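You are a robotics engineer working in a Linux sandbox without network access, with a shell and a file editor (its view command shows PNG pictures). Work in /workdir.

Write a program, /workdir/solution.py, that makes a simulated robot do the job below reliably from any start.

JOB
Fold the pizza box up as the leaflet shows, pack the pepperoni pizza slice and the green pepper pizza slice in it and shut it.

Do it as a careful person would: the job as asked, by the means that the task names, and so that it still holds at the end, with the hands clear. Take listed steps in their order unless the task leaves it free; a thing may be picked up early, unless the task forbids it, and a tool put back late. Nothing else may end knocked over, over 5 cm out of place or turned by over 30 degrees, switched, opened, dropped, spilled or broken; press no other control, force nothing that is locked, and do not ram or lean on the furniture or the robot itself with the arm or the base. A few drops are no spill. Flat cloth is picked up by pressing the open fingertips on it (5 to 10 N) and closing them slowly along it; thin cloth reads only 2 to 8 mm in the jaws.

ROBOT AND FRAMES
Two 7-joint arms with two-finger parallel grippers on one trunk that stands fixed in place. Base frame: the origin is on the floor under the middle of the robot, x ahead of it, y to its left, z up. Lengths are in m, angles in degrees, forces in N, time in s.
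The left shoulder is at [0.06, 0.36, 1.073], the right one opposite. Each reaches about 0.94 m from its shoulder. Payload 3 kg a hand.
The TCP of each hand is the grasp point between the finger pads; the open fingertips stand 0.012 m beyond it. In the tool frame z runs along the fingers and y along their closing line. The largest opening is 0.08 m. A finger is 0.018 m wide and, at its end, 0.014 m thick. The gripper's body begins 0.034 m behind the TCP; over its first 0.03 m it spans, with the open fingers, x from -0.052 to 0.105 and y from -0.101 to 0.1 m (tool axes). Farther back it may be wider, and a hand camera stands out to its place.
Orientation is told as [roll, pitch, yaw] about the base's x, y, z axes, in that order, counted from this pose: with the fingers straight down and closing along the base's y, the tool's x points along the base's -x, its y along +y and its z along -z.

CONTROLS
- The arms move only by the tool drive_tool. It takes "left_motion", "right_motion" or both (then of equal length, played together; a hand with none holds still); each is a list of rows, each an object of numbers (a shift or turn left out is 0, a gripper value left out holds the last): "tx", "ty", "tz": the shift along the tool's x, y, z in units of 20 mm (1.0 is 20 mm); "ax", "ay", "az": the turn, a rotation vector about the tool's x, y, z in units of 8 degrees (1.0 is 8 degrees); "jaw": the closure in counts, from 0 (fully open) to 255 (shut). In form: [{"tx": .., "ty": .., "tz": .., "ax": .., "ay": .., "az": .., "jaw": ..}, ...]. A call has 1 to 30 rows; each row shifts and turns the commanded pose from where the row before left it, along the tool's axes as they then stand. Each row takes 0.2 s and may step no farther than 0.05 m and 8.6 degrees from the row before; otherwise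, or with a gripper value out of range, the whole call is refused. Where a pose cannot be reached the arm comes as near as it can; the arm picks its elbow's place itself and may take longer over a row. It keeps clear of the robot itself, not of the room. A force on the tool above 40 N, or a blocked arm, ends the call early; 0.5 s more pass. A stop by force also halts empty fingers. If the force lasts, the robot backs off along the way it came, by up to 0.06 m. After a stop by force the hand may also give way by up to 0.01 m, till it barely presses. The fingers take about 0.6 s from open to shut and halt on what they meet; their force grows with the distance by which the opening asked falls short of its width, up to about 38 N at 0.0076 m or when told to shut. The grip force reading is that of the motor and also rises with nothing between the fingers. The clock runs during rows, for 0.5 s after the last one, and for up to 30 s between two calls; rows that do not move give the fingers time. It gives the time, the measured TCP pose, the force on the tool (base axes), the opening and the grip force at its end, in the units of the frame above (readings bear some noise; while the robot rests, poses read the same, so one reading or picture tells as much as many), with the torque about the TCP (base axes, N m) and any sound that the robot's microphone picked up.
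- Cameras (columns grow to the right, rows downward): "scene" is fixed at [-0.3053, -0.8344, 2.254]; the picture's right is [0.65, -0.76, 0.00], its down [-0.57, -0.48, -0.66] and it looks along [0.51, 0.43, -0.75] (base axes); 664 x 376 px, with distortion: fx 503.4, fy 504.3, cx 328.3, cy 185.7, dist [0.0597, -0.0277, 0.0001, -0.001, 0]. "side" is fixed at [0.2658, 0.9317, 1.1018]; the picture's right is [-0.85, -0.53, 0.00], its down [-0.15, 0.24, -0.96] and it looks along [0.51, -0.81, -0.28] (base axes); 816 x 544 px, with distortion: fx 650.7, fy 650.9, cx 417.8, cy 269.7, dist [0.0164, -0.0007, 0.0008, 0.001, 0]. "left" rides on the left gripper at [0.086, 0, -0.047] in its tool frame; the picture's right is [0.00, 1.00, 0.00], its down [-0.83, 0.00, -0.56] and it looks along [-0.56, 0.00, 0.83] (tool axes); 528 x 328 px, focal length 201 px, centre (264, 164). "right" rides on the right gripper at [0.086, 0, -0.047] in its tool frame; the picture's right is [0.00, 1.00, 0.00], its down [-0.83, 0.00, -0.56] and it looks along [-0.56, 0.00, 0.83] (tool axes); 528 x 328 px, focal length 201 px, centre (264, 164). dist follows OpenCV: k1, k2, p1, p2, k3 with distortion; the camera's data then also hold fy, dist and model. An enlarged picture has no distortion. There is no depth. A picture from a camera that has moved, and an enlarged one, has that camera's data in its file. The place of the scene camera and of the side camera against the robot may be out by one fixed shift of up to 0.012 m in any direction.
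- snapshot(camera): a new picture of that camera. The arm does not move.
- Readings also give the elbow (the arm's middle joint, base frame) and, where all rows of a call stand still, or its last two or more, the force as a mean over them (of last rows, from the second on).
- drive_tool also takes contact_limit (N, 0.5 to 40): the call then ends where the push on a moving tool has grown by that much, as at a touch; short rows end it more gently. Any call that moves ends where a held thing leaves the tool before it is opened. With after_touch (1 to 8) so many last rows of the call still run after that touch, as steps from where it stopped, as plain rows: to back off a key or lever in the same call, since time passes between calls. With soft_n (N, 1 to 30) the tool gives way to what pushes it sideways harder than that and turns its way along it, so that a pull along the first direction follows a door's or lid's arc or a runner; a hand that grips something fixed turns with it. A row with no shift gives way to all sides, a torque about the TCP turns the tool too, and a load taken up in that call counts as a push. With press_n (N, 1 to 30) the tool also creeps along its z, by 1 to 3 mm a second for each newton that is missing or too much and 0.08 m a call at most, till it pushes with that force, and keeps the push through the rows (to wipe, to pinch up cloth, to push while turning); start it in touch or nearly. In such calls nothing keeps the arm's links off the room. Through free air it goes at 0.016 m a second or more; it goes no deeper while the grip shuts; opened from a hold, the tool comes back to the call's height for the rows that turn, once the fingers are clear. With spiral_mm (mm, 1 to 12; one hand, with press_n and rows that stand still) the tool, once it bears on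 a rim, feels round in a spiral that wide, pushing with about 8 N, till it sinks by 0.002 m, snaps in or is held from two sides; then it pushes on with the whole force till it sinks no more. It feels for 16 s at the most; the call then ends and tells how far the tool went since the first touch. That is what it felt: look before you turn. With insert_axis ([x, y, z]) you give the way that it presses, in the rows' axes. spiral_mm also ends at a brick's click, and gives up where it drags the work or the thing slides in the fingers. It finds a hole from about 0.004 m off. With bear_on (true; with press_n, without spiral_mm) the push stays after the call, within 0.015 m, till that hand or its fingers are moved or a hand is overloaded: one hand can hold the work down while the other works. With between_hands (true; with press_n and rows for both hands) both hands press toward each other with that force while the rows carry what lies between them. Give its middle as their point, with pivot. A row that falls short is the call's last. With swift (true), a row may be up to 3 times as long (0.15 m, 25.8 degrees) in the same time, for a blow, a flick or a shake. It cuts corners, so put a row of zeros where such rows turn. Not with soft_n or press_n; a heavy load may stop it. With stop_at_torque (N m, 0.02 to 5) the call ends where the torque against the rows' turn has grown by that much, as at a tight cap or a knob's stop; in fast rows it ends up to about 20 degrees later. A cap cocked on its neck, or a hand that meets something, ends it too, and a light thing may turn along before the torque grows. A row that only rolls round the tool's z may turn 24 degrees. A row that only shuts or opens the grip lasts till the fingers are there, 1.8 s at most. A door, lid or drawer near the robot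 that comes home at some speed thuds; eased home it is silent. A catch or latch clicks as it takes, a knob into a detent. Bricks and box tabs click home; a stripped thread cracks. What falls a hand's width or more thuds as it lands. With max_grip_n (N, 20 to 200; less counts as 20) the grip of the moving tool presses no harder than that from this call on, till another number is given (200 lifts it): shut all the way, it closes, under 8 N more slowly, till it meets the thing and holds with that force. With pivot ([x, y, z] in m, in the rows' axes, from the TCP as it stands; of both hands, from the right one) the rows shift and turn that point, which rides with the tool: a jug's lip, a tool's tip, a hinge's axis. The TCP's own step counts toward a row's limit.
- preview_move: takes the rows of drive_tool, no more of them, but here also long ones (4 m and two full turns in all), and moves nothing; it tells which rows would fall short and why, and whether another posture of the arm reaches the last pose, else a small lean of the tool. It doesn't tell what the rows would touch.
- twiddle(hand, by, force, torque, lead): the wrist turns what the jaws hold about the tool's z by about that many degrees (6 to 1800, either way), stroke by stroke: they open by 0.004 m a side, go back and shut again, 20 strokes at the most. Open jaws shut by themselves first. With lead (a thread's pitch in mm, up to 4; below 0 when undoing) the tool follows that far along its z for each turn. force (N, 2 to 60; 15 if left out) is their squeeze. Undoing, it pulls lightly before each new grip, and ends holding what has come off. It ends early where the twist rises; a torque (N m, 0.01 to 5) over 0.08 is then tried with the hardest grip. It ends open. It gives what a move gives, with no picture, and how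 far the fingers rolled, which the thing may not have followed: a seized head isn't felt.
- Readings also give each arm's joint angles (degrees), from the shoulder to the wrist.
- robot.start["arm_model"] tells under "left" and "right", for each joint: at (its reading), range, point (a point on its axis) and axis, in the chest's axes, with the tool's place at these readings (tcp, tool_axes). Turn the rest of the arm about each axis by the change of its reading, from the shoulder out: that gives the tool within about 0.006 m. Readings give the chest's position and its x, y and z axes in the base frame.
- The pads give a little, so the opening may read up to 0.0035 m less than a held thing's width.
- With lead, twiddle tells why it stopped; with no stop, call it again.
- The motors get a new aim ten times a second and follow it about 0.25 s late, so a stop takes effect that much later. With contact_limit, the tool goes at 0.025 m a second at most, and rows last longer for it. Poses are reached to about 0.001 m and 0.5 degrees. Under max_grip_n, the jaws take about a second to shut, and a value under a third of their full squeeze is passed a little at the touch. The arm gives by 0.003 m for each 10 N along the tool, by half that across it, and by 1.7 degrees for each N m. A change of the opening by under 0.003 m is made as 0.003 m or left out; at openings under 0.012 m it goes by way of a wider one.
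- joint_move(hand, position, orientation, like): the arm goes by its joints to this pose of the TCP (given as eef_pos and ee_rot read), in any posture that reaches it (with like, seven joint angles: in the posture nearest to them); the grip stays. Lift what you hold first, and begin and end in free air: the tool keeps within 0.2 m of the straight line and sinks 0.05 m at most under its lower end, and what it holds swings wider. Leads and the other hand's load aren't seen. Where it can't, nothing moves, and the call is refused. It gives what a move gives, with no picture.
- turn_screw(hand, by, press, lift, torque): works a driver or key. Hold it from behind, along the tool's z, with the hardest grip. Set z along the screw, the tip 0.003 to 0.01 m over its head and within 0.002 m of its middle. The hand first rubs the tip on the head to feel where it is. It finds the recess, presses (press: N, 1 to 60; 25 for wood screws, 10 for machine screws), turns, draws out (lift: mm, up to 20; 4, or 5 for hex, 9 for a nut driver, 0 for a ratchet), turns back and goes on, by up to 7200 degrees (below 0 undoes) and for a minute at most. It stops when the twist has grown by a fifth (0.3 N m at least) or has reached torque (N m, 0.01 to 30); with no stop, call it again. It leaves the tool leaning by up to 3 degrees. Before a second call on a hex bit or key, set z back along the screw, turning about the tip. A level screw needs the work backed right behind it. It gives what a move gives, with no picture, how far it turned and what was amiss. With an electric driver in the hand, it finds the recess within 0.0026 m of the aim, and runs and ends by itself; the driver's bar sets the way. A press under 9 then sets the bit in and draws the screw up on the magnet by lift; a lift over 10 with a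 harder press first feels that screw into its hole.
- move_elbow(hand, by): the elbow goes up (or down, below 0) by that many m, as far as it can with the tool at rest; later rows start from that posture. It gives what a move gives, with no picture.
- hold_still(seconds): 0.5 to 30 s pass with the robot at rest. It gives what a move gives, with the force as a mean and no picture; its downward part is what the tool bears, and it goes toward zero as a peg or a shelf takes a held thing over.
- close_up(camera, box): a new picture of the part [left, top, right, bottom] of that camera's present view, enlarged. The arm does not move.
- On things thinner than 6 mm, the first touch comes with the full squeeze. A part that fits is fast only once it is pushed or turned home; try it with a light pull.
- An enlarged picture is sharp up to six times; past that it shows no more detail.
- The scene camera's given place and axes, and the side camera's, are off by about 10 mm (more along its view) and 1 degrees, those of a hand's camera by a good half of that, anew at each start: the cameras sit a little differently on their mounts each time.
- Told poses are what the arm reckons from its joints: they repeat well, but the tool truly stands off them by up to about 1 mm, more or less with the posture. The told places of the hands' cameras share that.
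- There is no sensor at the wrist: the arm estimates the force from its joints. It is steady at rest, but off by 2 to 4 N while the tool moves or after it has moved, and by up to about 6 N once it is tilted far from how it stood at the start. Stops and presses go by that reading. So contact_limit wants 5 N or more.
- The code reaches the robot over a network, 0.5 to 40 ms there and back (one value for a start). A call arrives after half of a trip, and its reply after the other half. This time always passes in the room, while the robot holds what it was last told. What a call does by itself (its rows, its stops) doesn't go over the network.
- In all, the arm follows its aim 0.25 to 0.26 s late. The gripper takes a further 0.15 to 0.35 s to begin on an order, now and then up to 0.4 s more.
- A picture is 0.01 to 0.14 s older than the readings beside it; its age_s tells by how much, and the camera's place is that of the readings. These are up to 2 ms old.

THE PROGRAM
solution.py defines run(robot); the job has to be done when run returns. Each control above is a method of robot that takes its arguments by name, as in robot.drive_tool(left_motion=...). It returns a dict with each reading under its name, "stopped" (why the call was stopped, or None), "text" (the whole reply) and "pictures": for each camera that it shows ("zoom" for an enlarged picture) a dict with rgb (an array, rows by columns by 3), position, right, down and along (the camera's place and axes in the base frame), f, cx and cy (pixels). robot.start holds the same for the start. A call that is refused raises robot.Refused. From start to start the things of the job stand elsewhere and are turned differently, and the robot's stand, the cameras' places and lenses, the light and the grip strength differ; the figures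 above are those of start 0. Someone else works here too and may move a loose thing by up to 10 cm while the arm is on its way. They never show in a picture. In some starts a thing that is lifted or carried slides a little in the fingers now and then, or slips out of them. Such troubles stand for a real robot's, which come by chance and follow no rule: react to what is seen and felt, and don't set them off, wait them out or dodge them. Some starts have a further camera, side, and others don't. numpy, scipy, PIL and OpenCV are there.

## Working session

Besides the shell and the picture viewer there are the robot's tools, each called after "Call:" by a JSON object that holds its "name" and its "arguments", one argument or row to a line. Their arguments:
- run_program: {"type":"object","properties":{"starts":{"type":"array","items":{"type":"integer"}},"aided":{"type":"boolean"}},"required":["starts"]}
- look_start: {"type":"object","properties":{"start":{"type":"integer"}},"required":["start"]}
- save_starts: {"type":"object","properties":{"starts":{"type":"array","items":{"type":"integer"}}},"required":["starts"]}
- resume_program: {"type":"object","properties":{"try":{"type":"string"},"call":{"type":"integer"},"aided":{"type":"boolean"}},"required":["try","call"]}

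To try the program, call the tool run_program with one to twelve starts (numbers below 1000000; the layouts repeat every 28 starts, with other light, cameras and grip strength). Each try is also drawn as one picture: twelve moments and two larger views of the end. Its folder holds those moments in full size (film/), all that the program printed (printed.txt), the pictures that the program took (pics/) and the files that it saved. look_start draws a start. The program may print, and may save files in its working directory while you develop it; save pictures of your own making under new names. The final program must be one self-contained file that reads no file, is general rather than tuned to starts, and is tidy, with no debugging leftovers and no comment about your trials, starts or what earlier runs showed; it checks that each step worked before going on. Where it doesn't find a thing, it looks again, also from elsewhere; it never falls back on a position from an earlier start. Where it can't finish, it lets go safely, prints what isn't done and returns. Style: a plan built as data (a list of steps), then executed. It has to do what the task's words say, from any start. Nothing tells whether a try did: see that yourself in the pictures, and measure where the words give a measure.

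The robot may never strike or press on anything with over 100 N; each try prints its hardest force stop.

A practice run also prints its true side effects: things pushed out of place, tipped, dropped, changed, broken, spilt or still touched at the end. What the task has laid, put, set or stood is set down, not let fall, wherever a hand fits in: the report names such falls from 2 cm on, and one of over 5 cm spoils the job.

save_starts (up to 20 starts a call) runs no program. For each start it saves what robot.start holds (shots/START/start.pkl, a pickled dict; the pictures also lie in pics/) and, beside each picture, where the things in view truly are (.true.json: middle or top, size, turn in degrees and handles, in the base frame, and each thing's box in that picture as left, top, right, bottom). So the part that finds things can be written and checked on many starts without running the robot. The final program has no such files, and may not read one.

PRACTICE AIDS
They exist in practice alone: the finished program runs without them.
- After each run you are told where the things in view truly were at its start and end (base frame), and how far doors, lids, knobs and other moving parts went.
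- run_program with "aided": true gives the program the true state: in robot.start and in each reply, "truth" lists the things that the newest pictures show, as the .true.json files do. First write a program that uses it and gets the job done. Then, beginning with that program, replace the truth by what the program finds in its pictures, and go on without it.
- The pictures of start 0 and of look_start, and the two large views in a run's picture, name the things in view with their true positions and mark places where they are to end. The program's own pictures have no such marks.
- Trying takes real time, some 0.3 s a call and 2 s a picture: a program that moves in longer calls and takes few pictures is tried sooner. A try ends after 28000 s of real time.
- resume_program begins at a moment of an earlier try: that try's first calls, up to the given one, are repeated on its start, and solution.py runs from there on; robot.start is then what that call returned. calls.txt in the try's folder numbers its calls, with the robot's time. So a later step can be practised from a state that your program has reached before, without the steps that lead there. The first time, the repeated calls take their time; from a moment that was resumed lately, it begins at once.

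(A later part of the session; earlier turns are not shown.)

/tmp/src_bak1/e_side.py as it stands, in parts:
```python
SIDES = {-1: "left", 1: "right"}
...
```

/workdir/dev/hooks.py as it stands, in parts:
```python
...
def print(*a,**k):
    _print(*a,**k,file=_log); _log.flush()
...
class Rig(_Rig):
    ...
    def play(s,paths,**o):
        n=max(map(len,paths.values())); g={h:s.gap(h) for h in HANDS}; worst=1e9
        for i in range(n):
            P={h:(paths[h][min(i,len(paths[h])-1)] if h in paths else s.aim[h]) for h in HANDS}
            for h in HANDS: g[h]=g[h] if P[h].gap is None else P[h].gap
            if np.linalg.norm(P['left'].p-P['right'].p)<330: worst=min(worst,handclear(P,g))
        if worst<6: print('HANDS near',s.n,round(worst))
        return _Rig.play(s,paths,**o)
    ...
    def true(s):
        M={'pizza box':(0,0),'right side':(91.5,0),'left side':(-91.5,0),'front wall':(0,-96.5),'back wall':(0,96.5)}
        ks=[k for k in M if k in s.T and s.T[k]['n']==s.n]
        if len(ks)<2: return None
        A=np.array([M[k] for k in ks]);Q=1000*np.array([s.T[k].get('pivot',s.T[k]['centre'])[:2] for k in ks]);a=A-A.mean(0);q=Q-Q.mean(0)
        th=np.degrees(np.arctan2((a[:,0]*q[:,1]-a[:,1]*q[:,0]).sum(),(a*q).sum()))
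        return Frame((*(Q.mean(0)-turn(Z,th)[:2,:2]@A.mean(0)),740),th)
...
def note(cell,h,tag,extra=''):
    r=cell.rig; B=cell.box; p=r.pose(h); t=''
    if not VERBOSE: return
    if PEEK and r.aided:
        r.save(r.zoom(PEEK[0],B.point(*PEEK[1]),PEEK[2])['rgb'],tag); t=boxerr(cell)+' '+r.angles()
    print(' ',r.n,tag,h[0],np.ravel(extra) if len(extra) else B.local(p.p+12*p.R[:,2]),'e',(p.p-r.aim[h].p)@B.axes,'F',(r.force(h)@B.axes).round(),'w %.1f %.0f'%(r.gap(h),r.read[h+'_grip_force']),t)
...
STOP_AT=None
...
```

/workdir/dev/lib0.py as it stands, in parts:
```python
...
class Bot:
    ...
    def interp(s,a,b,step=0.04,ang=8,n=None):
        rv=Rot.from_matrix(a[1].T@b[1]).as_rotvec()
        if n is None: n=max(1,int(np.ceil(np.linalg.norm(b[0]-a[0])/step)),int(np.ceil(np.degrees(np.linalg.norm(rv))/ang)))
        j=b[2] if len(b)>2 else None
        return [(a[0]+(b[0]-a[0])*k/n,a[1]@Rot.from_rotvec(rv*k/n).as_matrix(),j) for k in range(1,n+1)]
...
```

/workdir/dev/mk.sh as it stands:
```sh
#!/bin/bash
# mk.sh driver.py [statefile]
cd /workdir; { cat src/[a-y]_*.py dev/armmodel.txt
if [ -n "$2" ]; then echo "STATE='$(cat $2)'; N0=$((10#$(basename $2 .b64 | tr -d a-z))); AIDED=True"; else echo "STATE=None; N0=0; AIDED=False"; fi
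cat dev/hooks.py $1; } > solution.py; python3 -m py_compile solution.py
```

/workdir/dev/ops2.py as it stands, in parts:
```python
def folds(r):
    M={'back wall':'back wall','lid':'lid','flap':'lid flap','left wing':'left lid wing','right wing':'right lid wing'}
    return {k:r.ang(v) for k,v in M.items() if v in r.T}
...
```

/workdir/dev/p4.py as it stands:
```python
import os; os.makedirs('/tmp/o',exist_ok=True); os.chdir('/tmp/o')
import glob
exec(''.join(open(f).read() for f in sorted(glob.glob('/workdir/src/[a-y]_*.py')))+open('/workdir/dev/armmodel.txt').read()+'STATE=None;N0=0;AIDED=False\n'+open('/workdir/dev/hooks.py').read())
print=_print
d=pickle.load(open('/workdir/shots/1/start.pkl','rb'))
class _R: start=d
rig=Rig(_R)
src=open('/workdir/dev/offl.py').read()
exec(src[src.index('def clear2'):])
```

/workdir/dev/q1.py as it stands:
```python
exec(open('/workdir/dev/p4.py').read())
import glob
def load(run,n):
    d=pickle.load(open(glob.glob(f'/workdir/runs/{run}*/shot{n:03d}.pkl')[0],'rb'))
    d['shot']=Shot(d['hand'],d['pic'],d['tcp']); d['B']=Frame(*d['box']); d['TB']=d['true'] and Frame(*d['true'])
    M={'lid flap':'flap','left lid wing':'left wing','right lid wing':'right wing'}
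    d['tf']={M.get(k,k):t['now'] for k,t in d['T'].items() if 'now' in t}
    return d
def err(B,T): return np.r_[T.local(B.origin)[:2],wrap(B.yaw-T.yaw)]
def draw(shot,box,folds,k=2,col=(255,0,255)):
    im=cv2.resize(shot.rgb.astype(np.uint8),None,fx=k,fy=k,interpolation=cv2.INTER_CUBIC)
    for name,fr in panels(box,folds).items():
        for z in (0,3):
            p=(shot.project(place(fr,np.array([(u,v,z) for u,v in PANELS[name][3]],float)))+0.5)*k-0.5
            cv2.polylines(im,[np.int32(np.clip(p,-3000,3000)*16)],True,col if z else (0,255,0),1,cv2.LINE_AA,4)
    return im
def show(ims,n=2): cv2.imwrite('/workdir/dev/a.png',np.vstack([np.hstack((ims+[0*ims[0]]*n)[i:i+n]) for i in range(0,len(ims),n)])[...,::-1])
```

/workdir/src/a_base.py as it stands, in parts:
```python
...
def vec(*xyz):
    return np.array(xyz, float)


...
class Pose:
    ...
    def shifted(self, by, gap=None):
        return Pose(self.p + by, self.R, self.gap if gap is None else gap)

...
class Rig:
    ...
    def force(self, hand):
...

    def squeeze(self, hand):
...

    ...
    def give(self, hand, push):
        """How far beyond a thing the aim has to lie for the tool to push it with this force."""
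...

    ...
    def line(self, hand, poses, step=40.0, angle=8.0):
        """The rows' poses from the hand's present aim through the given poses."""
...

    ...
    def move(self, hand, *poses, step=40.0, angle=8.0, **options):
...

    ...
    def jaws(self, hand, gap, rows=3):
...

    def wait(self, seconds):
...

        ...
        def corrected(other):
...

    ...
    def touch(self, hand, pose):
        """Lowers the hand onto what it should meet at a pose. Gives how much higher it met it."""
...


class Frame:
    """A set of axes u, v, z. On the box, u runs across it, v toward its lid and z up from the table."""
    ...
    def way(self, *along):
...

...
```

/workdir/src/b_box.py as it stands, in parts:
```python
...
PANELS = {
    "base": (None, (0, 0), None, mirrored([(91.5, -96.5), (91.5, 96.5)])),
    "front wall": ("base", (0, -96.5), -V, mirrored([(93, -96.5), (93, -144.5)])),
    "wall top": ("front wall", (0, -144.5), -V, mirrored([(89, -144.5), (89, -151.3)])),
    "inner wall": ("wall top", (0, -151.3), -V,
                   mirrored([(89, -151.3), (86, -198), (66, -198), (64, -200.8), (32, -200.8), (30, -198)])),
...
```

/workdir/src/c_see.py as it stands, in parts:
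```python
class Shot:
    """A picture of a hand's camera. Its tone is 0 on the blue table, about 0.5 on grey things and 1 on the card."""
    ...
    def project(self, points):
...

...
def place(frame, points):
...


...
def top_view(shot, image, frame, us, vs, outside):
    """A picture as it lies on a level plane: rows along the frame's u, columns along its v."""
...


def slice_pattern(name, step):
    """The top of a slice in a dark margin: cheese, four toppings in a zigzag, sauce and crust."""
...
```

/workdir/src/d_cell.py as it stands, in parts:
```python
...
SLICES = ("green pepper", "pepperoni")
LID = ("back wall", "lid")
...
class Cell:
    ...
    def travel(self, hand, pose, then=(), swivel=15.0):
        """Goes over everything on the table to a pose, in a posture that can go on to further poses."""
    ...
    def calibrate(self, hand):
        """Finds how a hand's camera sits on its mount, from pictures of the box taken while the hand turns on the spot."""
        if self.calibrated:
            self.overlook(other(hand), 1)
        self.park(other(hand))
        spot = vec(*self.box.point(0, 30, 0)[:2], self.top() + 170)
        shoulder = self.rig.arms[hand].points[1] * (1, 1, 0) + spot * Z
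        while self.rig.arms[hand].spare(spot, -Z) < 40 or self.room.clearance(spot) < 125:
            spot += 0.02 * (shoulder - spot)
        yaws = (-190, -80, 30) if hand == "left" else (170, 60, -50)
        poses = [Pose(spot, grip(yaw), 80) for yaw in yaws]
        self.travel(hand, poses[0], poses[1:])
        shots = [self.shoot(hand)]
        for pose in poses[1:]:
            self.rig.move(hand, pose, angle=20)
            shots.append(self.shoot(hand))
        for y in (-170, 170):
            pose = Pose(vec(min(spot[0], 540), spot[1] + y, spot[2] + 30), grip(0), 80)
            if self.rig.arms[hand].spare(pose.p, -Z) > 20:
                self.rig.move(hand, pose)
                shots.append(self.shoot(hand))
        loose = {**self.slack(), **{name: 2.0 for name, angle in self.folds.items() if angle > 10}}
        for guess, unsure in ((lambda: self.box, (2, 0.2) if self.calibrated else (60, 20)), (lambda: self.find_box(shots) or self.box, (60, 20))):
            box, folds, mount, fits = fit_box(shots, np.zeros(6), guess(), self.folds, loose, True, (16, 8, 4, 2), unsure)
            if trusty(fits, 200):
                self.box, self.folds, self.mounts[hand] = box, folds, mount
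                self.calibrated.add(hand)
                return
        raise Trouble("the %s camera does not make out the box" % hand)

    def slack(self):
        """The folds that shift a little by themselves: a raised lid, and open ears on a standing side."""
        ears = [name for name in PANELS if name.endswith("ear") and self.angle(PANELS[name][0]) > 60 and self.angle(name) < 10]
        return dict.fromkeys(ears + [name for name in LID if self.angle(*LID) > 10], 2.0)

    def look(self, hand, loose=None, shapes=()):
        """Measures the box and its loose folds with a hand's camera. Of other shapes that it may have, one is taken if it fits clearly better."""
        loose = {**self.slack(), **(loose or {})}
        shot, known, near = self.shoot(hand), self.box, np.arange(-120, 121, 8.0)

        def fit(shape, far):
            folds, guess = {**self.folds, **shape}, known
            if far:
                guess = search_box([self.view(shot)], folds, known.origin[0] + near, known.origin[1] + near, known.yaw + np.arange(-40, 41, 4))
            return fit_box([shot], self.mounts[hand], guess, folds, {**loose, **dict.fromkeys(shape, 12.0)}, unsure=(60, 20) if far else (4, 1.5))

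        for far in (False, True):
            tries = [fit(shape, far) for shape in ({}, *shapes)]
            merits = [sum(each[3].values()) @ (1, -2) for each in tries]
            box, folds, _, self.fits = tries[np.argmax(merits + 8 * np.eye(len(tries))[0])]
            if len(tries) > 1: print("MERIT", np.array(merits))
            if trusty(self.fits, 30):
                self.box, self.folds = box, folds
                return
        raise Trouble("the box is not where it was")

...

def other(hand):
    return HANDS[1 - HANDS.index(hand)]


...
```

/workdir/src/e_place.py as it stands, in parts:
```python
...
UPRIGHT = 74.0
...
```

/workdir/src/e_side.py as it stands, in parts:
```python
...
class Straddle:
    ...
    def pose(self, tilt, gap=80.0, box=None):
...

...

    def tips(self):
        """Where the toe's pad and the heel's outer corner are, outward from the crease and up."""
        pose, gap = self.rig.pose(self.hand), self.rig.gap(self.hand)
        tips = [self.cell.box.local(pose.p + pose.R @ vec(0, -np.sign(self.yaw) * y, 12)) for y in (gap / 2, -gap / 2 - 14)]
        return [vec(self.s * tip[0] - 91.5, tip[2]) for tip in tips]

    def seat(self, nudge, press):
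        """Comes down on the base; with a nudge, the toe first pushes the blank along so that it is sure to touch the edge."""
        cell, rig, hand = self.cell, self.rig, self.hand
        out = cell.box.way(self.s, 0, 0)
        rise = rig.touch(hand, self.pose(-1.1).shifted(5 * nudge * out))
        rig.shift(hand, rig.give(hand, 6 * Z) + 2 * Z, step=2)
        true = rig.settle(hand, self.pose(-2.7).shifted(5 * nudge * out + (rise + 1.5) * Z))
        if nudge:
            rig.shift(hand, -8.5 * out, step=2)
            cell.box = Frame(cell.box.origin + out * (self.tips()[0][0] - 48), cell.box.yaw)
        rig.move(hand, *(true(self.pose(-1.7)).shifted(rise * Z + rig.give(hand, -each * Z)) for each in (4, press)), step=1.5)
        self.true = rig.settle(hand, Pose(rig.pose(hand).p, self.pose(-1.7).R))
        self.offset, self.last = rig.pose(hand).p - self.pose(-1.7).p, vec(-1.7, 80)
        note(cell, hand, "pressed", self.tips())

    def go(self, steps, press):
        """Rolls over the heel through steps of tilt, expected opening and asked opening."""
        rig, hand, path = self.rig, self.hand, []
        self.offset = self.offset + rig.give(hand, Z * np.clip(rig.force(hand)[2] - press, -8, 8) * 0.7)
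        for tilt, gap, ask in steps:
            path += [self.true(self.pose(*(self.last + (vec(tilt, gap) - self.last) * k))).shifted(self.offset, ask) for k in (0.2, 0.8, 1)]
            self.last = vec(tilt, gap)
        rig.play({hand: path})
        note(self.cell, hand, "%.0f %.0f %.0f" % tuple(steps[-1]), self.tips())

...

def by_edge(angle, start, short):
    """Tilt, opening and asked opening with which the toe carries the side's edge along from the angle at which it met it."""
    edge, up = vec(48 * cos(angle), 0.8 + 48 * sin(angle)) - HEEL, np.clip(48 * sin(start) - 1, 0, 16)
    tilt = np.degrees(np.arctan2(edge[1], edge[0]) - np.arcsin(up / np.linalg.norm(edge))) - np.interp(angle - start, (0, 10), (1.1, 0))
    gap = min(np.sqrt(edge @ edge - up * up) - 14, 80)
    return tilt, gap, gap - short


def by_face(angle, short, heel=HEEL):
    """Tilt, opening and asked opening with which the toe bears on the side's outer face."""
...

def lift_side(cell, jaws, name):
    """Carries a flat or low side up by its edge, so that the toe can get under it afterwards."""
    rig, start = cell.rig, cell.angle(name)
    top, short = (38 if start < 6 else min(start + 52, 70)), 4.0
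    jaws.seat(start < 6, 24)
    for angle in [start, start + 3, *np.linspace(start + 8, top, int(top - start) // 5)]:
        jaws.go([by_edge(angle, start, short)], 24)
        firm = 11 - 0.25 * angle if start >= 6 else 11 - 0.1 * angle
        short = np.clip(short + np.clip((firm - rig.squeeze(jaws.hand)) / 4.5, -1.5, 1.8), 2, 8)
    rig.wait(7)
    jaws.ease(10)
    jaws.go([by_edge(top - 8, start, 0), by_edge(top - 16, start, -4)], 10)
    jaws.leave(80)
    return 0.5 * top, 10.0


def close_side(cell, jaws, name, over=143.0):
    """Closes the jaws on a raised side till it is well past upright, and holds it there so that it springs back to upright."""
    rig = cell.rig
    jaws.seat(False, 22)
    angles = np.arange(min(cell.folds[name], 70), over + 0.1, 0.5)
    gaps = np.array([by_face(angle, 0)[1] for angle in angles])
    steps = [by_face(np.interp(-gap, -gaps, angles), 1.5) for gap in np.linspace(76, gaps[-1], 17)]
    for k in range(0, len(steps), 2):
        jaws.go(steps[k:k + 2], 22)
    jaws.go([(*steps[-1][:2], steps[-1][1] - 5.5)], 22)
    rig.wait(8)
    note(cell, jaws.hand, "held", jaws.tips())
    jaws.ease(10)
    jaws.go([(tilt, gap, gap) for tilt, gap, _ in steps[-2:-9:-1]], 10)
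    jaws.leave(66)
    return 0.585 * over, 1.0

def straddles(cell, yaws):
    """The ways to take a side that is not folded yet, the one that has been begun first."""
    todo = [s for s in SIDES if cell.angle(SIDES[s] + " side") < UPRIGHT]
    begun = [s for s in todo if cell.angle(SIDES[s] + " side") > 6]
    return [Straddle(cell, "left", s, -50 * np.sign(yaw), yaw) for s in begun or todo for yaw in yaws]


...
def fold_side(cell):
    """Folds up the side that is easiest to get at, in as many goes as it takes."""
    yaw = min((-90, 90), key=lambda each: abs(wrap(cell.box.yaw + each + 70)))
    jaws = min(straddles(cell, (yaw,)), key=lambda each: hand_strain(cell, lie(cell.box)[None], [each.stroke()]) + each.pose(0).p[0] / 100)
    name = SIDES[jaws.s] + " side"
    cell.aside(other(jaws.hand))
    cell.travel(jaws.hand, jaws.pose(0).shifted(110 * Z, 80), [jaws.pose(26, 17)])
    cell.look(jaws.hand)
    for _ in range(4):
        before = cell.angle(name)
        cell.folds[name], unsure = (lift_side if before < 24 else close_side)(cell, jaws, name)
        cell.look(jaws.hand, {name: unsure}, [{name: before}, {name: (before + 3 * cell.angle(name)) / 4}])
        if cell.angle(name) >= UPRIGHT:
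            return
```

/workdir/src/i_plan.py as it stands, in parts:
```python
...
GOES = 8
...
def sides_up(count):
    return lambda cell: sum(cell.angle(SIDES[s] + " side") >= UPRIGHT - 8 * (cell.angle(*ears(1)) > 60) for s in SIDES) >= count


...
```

View /workdir/dev/a.png

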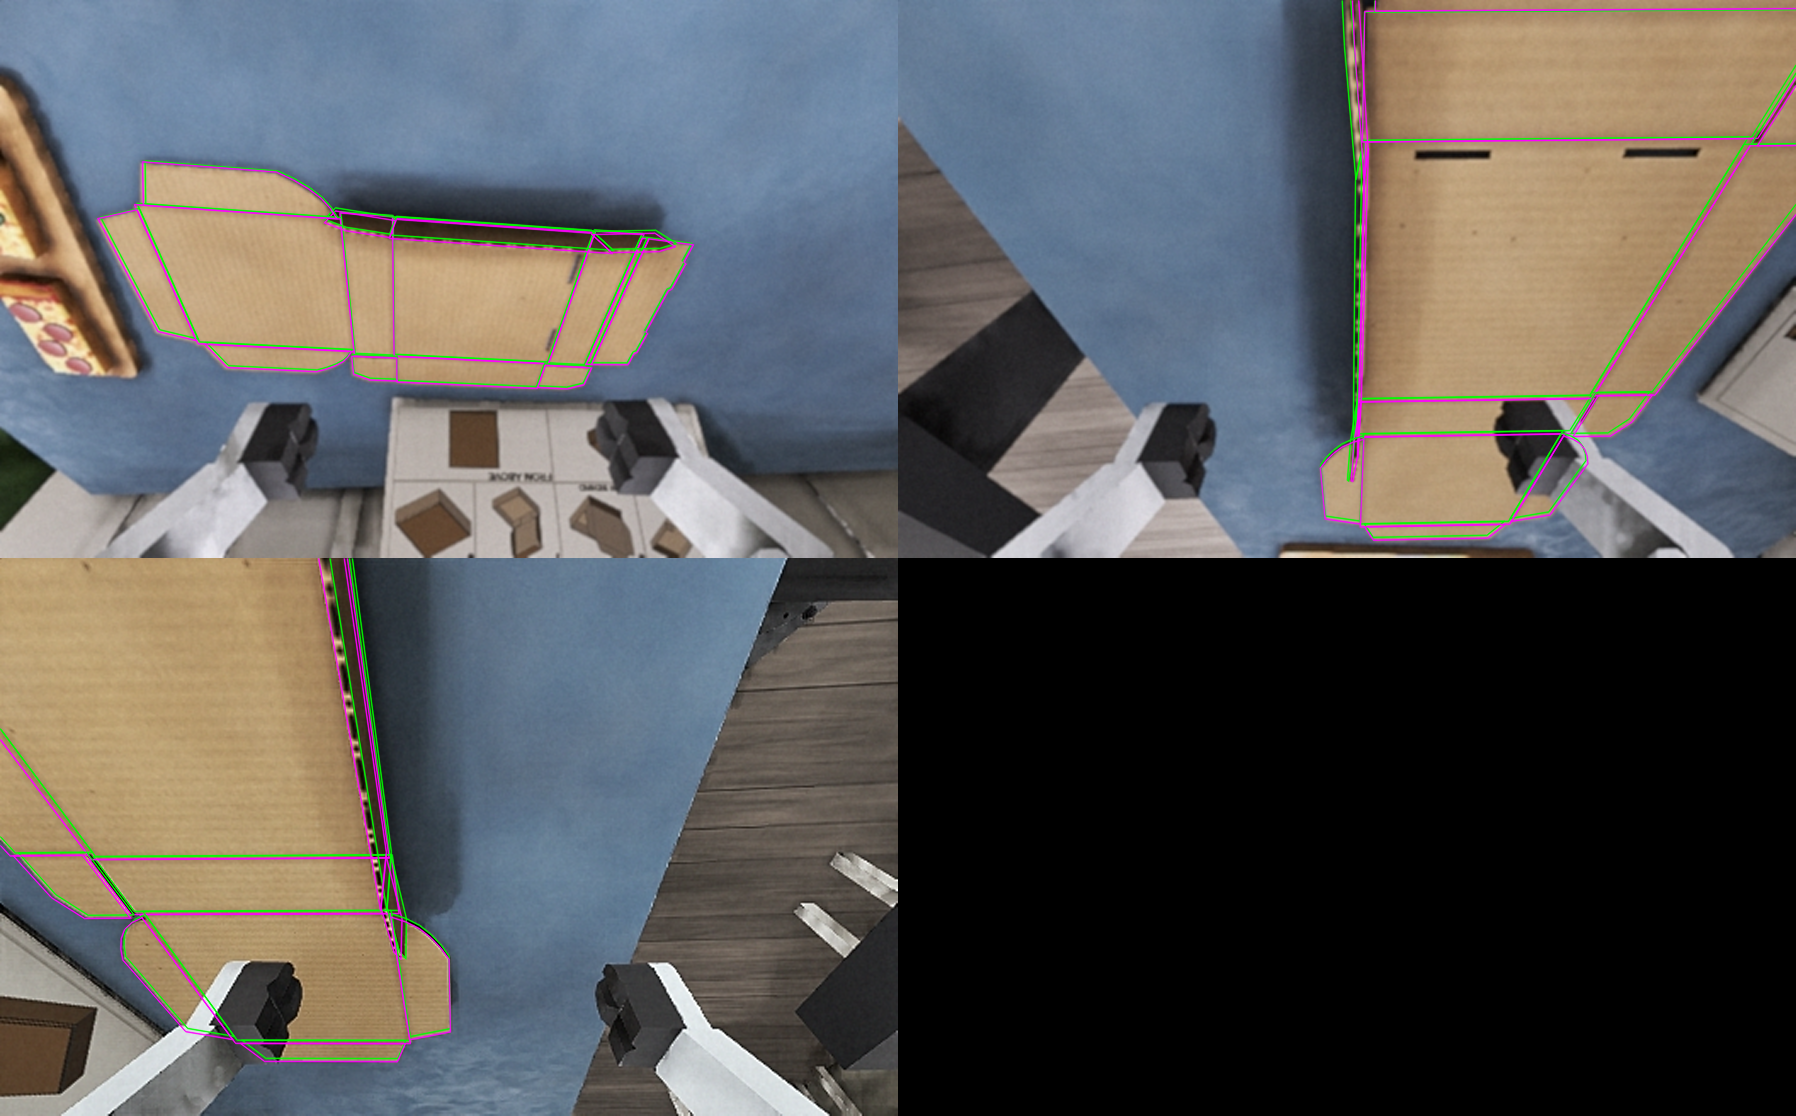

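```bash
cd /workdir && python3 - <<'E'
s=open('src/e_side.py').read()
s=s.replace('''    def tips(self):''','''    def eye(self):
        """A place from which the side's edge shows against the table at any angle."""
        return self.pose(0).shifted(self.cell.box.way(-60 * self.s, 0, 115), 80)

    def tips(self):''')
s=s.replace('''        rise = rig.touch(hand, self.pose(-1.1)''','''        rig.move(hand, self.pose(-1.1).shifted(65 * Z), step=25)
        rise = rig.touch(hand, self.pose(-1.1)''')
a=s.index('    def go(self'); b=s.index('def by_edge')
s=s[:a]+'''    def roll(self, steps):
        """The way over the heel through steps of tilt, expected opening and asked opening."""
        path = []
        for tilt, gap, ask in steps:
            path += [self.true(self.pose(*(self.last + (vec(tilt, gap) - self.last) * k))).shifted(self.offset, ask) for k in (0.2, 0.8, 1)]
            self.last = vec(tilt, gap)
        return path

    def go(self, steps, press):
        rig, hand = self.rig, self.hand
        self.offset = self.offset + rig.give(hand, Z * np.clip(rig.force(hand)[2] - press, -8, 8) * 0.7)
        rig.play({hand: self.roll(steps)})
        note(self.cell, hand, "%.0f %.0f %.0f" % tuple(steps[-1]), self.tips())

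    def leave(self, steps):
        """Lifts the heel, which would jam as the jaws open, and lets the side spring back gently."""
        rig, hand = self.rig, self.hand
        lift = rig.pose(hand).p - rig.aim[hand].p + 3.5 * Z
        self.offset = self.offset + lift
        rig.play({hand: rig.line(hand, [rig.aim[hand].shifted(lift)], 4) + self.roll(steps)})
        note(self.cell, hand, "eased", self.tips())
        gap = max(steps[-1][2], 66)
        rig.move(hand, self.pose(15, gap).shifted(14 * Z, gap), self.pose(0).shifted(75 * Z, 80), self.eye(), step=20)


'''+s[b:]
a=s.index('def lift_side'); b=s.index('def straddles')
s=s[:a]+'''def lift_side(cell, jaws, name):
    """Carries a flat or low side up by its edge, so that the toe can get under it afterwards."""
    rig, start = cell.rig, cell.angle(name)
    flat, short = start < 6, 4.0
    top, press = (38, 24) if flat else (min(start + 52, 70), 19)
    jaws.seat(flat, press)
    for angle in [start, start + 3, *np.linspace(start + 8, top, int(top - start) // 5)]:
        jaws.go([by_edge(angle, start, short)], press)
        firm = 11 - (0.1 if flat else 0.25) * angle
        short = np.clip(short + np.clip((firm - rig.squeeze(jaws.hand)) / 4.5, -1.5, 1.8), 2, 8)
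    rig.wait(7)
    cell.folds[name] = 0.5 * top
    jaws.leave([by_edge(top - 8, start, 0), by_edge(top - 16, start, -4)])


def close_side(cell, jaws, name, over=143.0, press=17):
    """Closes the jaws on a raised side till it is well past upright, and holds it there so that it springs back to upright."""
    jaws.seat(False, press)
    angles = np.arange(min(cell.angle(name), 38), over + 0.1, 0.5)
    gaps = np.array([by_face(angle, 0)[1] for angle in angles])
    steps = [by_face(np.interp(-gap, -gaps, angles), 1.5) for gap in np.linspace(76, gaps[-1], 17)]
    for k in range(0, len(steps), 2):
        jaws.go(steps[k:k + 2], press)
    jaws.go([(*steps[-1][:2], steps[-1][1] - 5.5)], press)
    cell.rig.wait(8)
    note(cell, jaws.hand, "held", jaws.tips())
    cell.folds[name] = 0.585 * over
    jaws.leave([(tilt, gap, gap) for tilt, gap, _ in steps[-2:-9:-1]])


'''+s[b:]
s=s.replace('''    cell.travel(jaws.hand, jaws.pose(0).shifted(110 * Z, 80), [jaws.pose(26, 17)])''','''    cell.travel(jaws.hand, jaws.eye(), [jaws.pose(0), jaws.pose(26, 17)])''')
s=s.replace('''        cell.folds[name], unsure = (lift_side if before < 24 else close_side)(cell, jaws, name)
        cell.look(jaws.hand, {name: unsure}, [{name: before}, {name: (before + 3 * cell.angle(name)) / 4}])''','''        (lift_side if before < 24 else close_side)(cell, jaws, name)
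        cell.look(jaws.hand, {name: 8.0}, [{name: before}, {name: (before + cell.angle(name)) / 2}])''')
open('src/e_side.py','w').write(s)
s=open('src/d_cell.py').read()
a=s.index('    def slack'); b=s.index('    def look(')
s=s[:a]+s[b:]
s=s.replace('''        loose = {**self.slack(), **{name: 2.0 for name, angle in self.folds.items() if angle > 10}}
''','''        loose = slack(self.folds)
''')
s=s.replace('''        loose = {**self.slack(), **(loose or {})}
''','')
s=s.replace('''folds, {**loose, **dict.fromkeys(shape, 12.0)}, unsure=(60, 20) if far else (4, 1.5))''','''folds, {**slack(folds), **(loose or {}), **dict.fromkeys(shape, 12.0)},
                           unsure=(60, 20) if far else (4, 1.5))''')
s=s.replace('''def other(hand):''','''def slack(folds):
    """The folds that shift a little by themselves: a raised lid, and raised sides and their open ears till the front wall holds them."""
    angle = Counter(folds)
    sides = [name for name in PANELS if name.endswith("side") and angle[name] > 10 and angle["inner wall"] < 85]
    ears = [name for name in PANELS if PANELS[name][0] in sides and angle[PANELS[name][0]] > 60 and angle[name] < 10]
    return dict.fromkeys(sides + ears + [name for name in LID if angle["back wall"] > 10], 2.0)


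def other(hand):''')
open('src/d_cell.py','w').write(s)
s=open('src/i_plan.py').read()
s=s.replace('''sum(cell.angle(SIDES[s] + " side") >= UPRIGHT - 8 * (cell.angle(*ears(1)) > 60) for s in SIDES) >= count''','''sum(cell.angle(SIDES[s] + " side") >= UPRIGHT for s in SIDES) >= count or "right" in cell.calibrated''')
open('src/i_plan.py','w').write(s)
E
cat > /tmp/t.py <<'E'
exec(open('/workdir/dev/q1.py').read())
fs=sorted(glob.glob('/workdir/runs/080_start11/shot4[34]*.pkl')); print(fs)
ims=[]
for f in fs[:4]:
    d=pickle.load(open(f,'rb')); ims.append(cv2.resize(d['pic']['rgb'],None,fx=1.4,fy=1.4))
show(ims)
E
python3 /tmp/t.py; cat > dev/e42.py <<'E'
VERBOSE=1; PEEK=('scene',(-30,-90,40),110); STOP_AT='raise'; GOES=1
E
dev/mk.sh dev/e42.py runs/080_start1/state255.b64
```

```text
['/workdir/runs/080_start11/shot435.pkl', '/workdir/runs/080_start11/shot439.pkl', '/workdir/runs/080_start11/shot447.pkl']
```

View /workdir/dev/a.png

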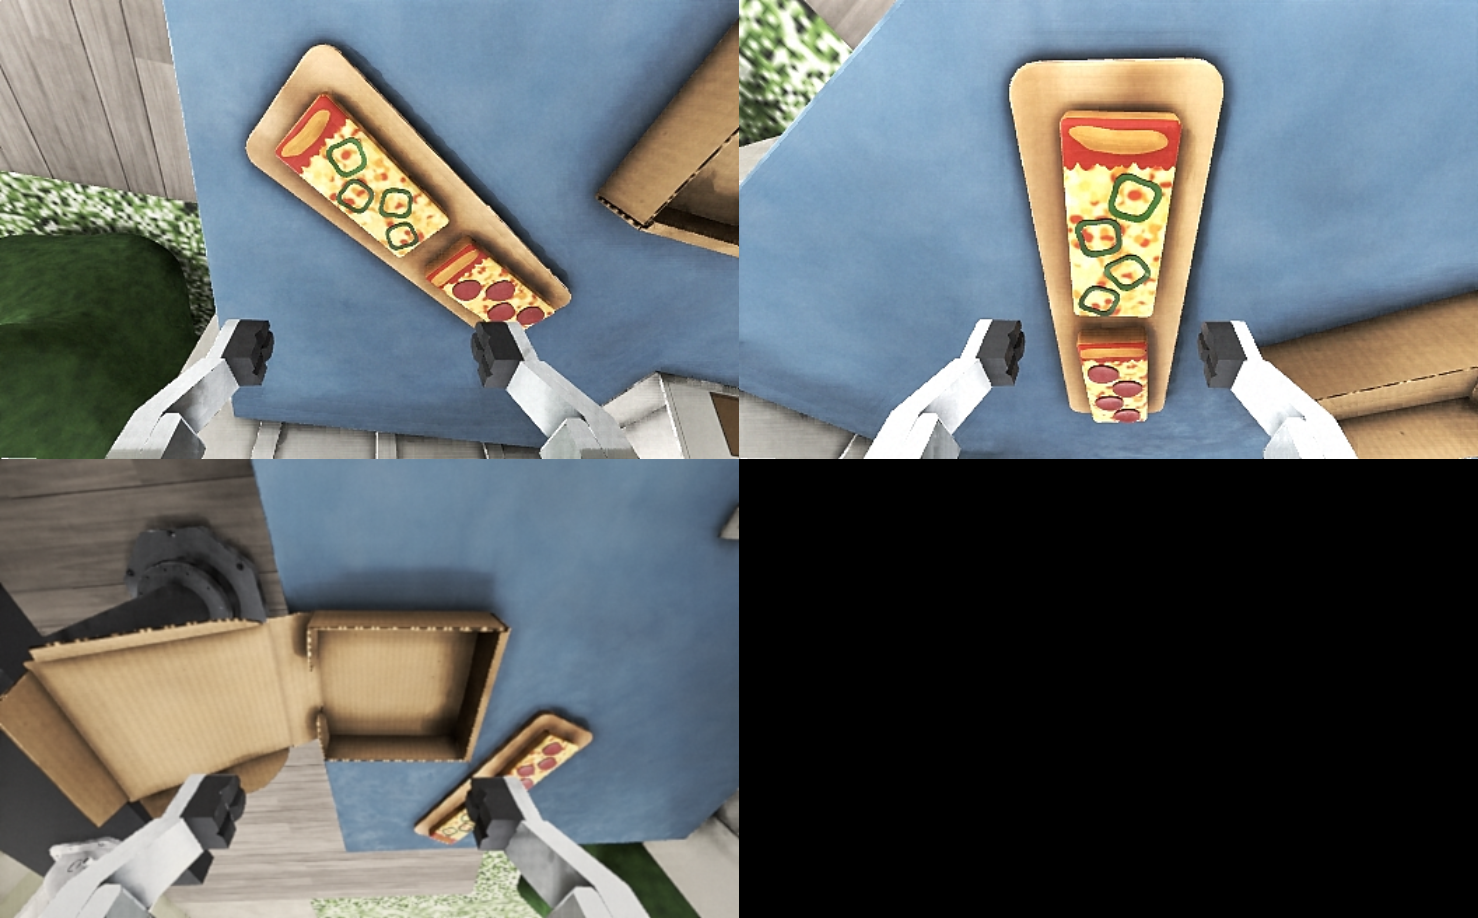

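Call:
{"name": "resume_program", "arguments": {
  "try": "080_start1",
  "call": 255,
  "aided": true
}}

```text
start 1: the program ran to its end; ended at 583 s after 33 calls; force stops 0; side effects: none; picture: runs/082_start1/film.png
truly, at the start (base frame, m): pizza box middle [0.642, 0.087, 0.741], turned -3.0 degrees; pepperoni pizza slice middle [0.618, -0.292, 0.761], turned -115.0 degrees; pizza box inside top [0.642, 0.088, 0.743], turned -3.0 degrees; green pepper pizza slice middle [0.759, -0.367, 0.761], turned -120.0 degrees; pizza box left back ear middle [0.532, 0.212, 0.741], turned to 0.0 degrees (shut 90.0, open 0.0); pizza box back wall middle [0.648, 0.207, 0.741], turned to -0.0 degrees (shut 90.0, open 0.0); pizza box left side middle [0.526, 0.092, 0.741], turned to 0.0 degrees (shut 90.0, open 0.0); pizza box left lid wing middle [0.548, 0.331, 0.741], turned to 0.0 degrees (shut 90.0, open 0.0); pizza box lid middle [0.653, 0.323, 0.741], turned to 0.0 degrees (shut 90.0, open 0.0); pizza box right back ear middle [0.763, 0.201, 0.741], turned to 0.0 degrees (shut 90.0, open 0.0); pizza box right side middle [0.757, 0.081, 0.741], turned to 0.0 degrees (shut 90.0, open 0.0); pizza box left front ear middle [0.521, -0.03, 0.741], turned to -0.0 degrees (shut 90.0, open 0.0); serving board middle [0.688, -0.329, 0.746], turned -118.0 degrees; pizza box front wall middle [0.636, -0.034, 0.741], turned to -0.0 degrees (shut 90.0, open 0.0); pizza box wall top middle [0.635, -0.061, 0.741], turned to -0.0 degrees (shut 90.0, open 0.0); pizza box right lid wing middle [0.759, 0.321, 0.741], turned to 0.0 degrees (shut 90.0, open 0.0)
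truly, at the end (base frame, m): pizza box middle [0.571, 0.142, 0.742], turned -3.0 degrees; pepperoni pizza slice middle [0.618, -0.292, 0.761], turned -115.0 degrees; pizza box inside top [0.571, 0.144, 0.743], turned -3.0 degrees; green pepper pizza slice middle [0.759, -0.367, 0.761], turned -120.0 degrees; pizza box wall top middle [0.567, 0.049, 0.79], turned to 79.4 degrees (shut 90.0, open 0.0); pizza box left back ear middle [0.511, 0.241, 0.766], turned to 84.3 degrees (shut 90.0, open 0.0); pizza box left front ear middle [0.504, 0.052, 0.766], turned to 89.6 degrees (shut 90.0, open 0.0); pizza box inner wall middle [0.567, 0.052, 0.767], turned to 99.6 degrees (shut 90.0, open 0.0); pizza box left side middle [0.48, 0.146, 0.766], turned to 89.7 degrees (shut 90.0, open 0.0); pizza box front wall middle [0.567, 0.045, 0.766], turned to 89.5 degrees (shut 90.0, open 0.0); pizza box right front ear middle [0.629, 0.046, 0.766], turned to 89.6 degrees (shut 90.0, open 0.0); pizza box back wall middle [0.577, 0.263, 0.742], turned to -0.0 degrees (shut 90.0, open 0.0); pizza box right back ear middle [0.641, 0.235, 0.766], turned to 83.7 degrees (shut 90.0, open 0.0); pizza box right side middle [0.663, 0.137, 0.766], turned to 88.7 degrees (shut 90.0, open 0.0); pizza box left lid wing middle [0.477, 0.386, 0.742], turned to 0.1 degrees (shut 90.0, open 0.0); pizza box lid middle [0.583, 0.378, 0.741], turned to 0.0 degrees (shut 90.0, open 0.0)
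truly, parts that move: pizza box left back ear turns from 90 (shut) to 0 (open) degrees: 0 at the start, -17.1 to 143 on the way, 84.3 at the end; pizza box back wall turns from 90 (shut) to 0 (open) degrees: -0 at the start, -0.8 to 0.2 on the way, -0 at the end; pizza box left side turns from 90 (shut) to 0 (open) degrees: 0 at the start, 0 to 142.2 on the way, 89.7 at the end; pizza box left lid wing turns from 90 (shut) to 0 (open) degrees: 0 at the start, 0 to 0.1 on the way, 0.1 at the end; pizza box lid turns from 90 (shut) to 0 (open) degrees: 0 at the start, -0.2 to 0.3 on the way, 0 at the end; pizza box right back ear turns from 90 (shut) to 0 (open) degrees: 0 at the start, -9.3 to 142.7 on the way, 83.7 at the end; pizza box right side turns from 90 (shut) to 0 (open) degrees: 0 at the start, 0 to 139 on the way, 88.7 at the end; pizza box left front ear turns from 90 (shut) to 0 (open) degrees: -0 at the start, -17.1 to 147.6 on the way, 89.6 at the end
```

```bash
cd /workdir && cut -c1-210 runs/082_start1/log.txt; cat > dev/q2.py <<'E'
exec(open('/workdir/dev/q1.py').read())
data=[]
for f in sorted(glob.glob('/workdir/runs/0[7-9]*/shot*.pkl')+glob.glob('/workdir/runs/1*/shot*.pkl')):
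    d=pickle.load(open(f,'rb'))
    for name in SLICES:
        t=d['T'].get(name+' pizza slice')
        if not t or t['n']!=d['n']: continue
        F=Frame(1000*np.array(t['centre'])+5*Z,t['yaw'])
        shot=Shot(d['hand'],d['pic'],d['tcp']).corrected(d['mount'])
        c=shot.project(place(F,np.array([(u,v,0) for u in(-25,25) for v in(-65,65)],float)))
        if (c<3).any() or (c>(524,324)).any(): continue
        dist=np.linalg.norm(shot.origin-F.origin)
        data.append(dict(f=f.split('runs/')[1],name=name,F=F,shot=shot,dist=dist,hand=d['hand']))
E
cat > /tmp/t.py <<'E'
exec(open('/workdir/dev/q2.py').read())
print(len(data),Counter((d['name'],int(d['dist']//100)) for d in data))
ims=[];seen=set()
for name in SLICES:
  k=0
  for d in sorted(data,key=lambda d:d['dist']):
    key=(d['name'],d['f'].split('/')[0].split('_')[1])
    if d['name']!=name or key in seen or d['hand']!='right': continue
    seen.add(key); k+=1
    if k>6: break
    ims.append(top_view(d['shot'],d['shot'].rgb,d['F'],np.arange(-35,35,.3),np.arange(-75,75,.3),0).astype(np.uint8).copy()); cv2.putText(ims[-1],d['f'][:14],(2,12),0,.45,(0,0,0))
for name in SLICES:
    p=slice_pattern(name,1.0); ims.append(cv2.resize(cv2.copyMakeBorder(p,4,5,6,7,0),ims[0].shape[1::-1]).astype(np.uint8))
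show(ims,3)
E
python3 /tmp/t.py
```

```text
STATE 255 roll the front wall over the ears and lock it
LOOK 259 l [571. 139.  -3.] moved 3.6 err [ 0.7 -1.1  0.1] [91  0] Lbear=86 Lfear=86 Lside=80 Rbear=86 Rfear=86 Rside=79 | Lbear=84 Lfear=87 Lside=80 Rbear=84 Rfear=85 Rside=79
  267 near r [ -49.8 -224.1   26.2] e [ 0.3  0.2 -0.6] F [ 1.  1. -2.] w 20.7 0 err [ 2.6 -1.7 -0. ] Lbear=84 Lfear=87 Lside=76 Rbear=84 Rfear=85 Rside=79
  269 edge r [ -49.7 -218.2   27.2] e [ 0.3 -1.4  0.4] F [ 1. -2. -3.] w 19.9 0 err [ 2.6 -3.3 -0. ] Lbear=84 Lfear=87 Lside=76 Rbear=84 Rfear=85 Rside=79
  272 down r [ -48.6 -206.1   27.1] e [ 1.5 -3.1  1.3] F [ 3. -6.  0.] w 19.1 0 err [-0.3 -5.   0.1] fwall=11 innerwall=11 Lbear=84 Lfear=87 Lside=90 Rbear=84 Rfear=85 Rside=79 walltop=12
  274 up r [ -50.  -120.7   82.3] e [ 0.  -0.4  0.5] F [ 2. -1.  1.] w 20.3 0 err [-0.3 -5.   0.1] fwall=80 innerwall=6 Lbear=84 Lfear=89 Lside=90 Rbear=84 Rfear=87 Rside=79 walltop=8
  276 over r [-49.7 -95.3  51.9] e [ 0.2 -0.5  2.3] F [3. 1. 6.] w 58.9 2 err [-0.7 -4.8 -0.2] fwall=91 innerwall=13 Lbear=84 Lfear=96 Lside=90 Rbear=84 Rfear=96 Rside=79 walltop=35
  279 rolled r [-50.3 -85.2  14.9] e [-0.3  2.8  1.9] F [-1.  5.  4.] w 23.0 2 err [-0.4 -3.4 -0. ] fwall=89 innerwall=70 Lbear=84 Lfear=90 Lside=90 Rbear=84 Rfear=90 Rside=89 walltop=91
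SOUND 282 heard: click, click
LOOK 288 r [570. 142.  -3.] moved 2.9 err [-1.3  0.5  0.1] [54  0] fwall=89 innerwall=100 Lbear=86 Lfear=90 Lside=90 Rbear=86 Rfear=90 Rside=90 walltop=80 | fwall=90 innerwall=100 Lbear=84 Lfear=90 Lside=90 Rbe
STATE 288 raise the back wall and the lid
ENOUGH
670 Counter({('green pepper', 5): 109, ('pepperoni', 5): 97, ('pepperoni', 4): 70, ('pepperoni', 6): 55, ('green pepper', 6): 50, ('green pepper', 2): 46, ('pepperoni', 3): 44, ('pepperoni', 1): 44, ('green pepper', 3): 43, ('pepperoni', 2): 29, ('green pepper', 1): 27, ('green pepper', 4): 26, ('green pepper', 7): 20, ('pepperoni', 0): 3, ('green pepper', 13): 3, ('pepperoni', 12): 2, ('green pepper', 0): 1, ('pepperoni', 13): 1})
```

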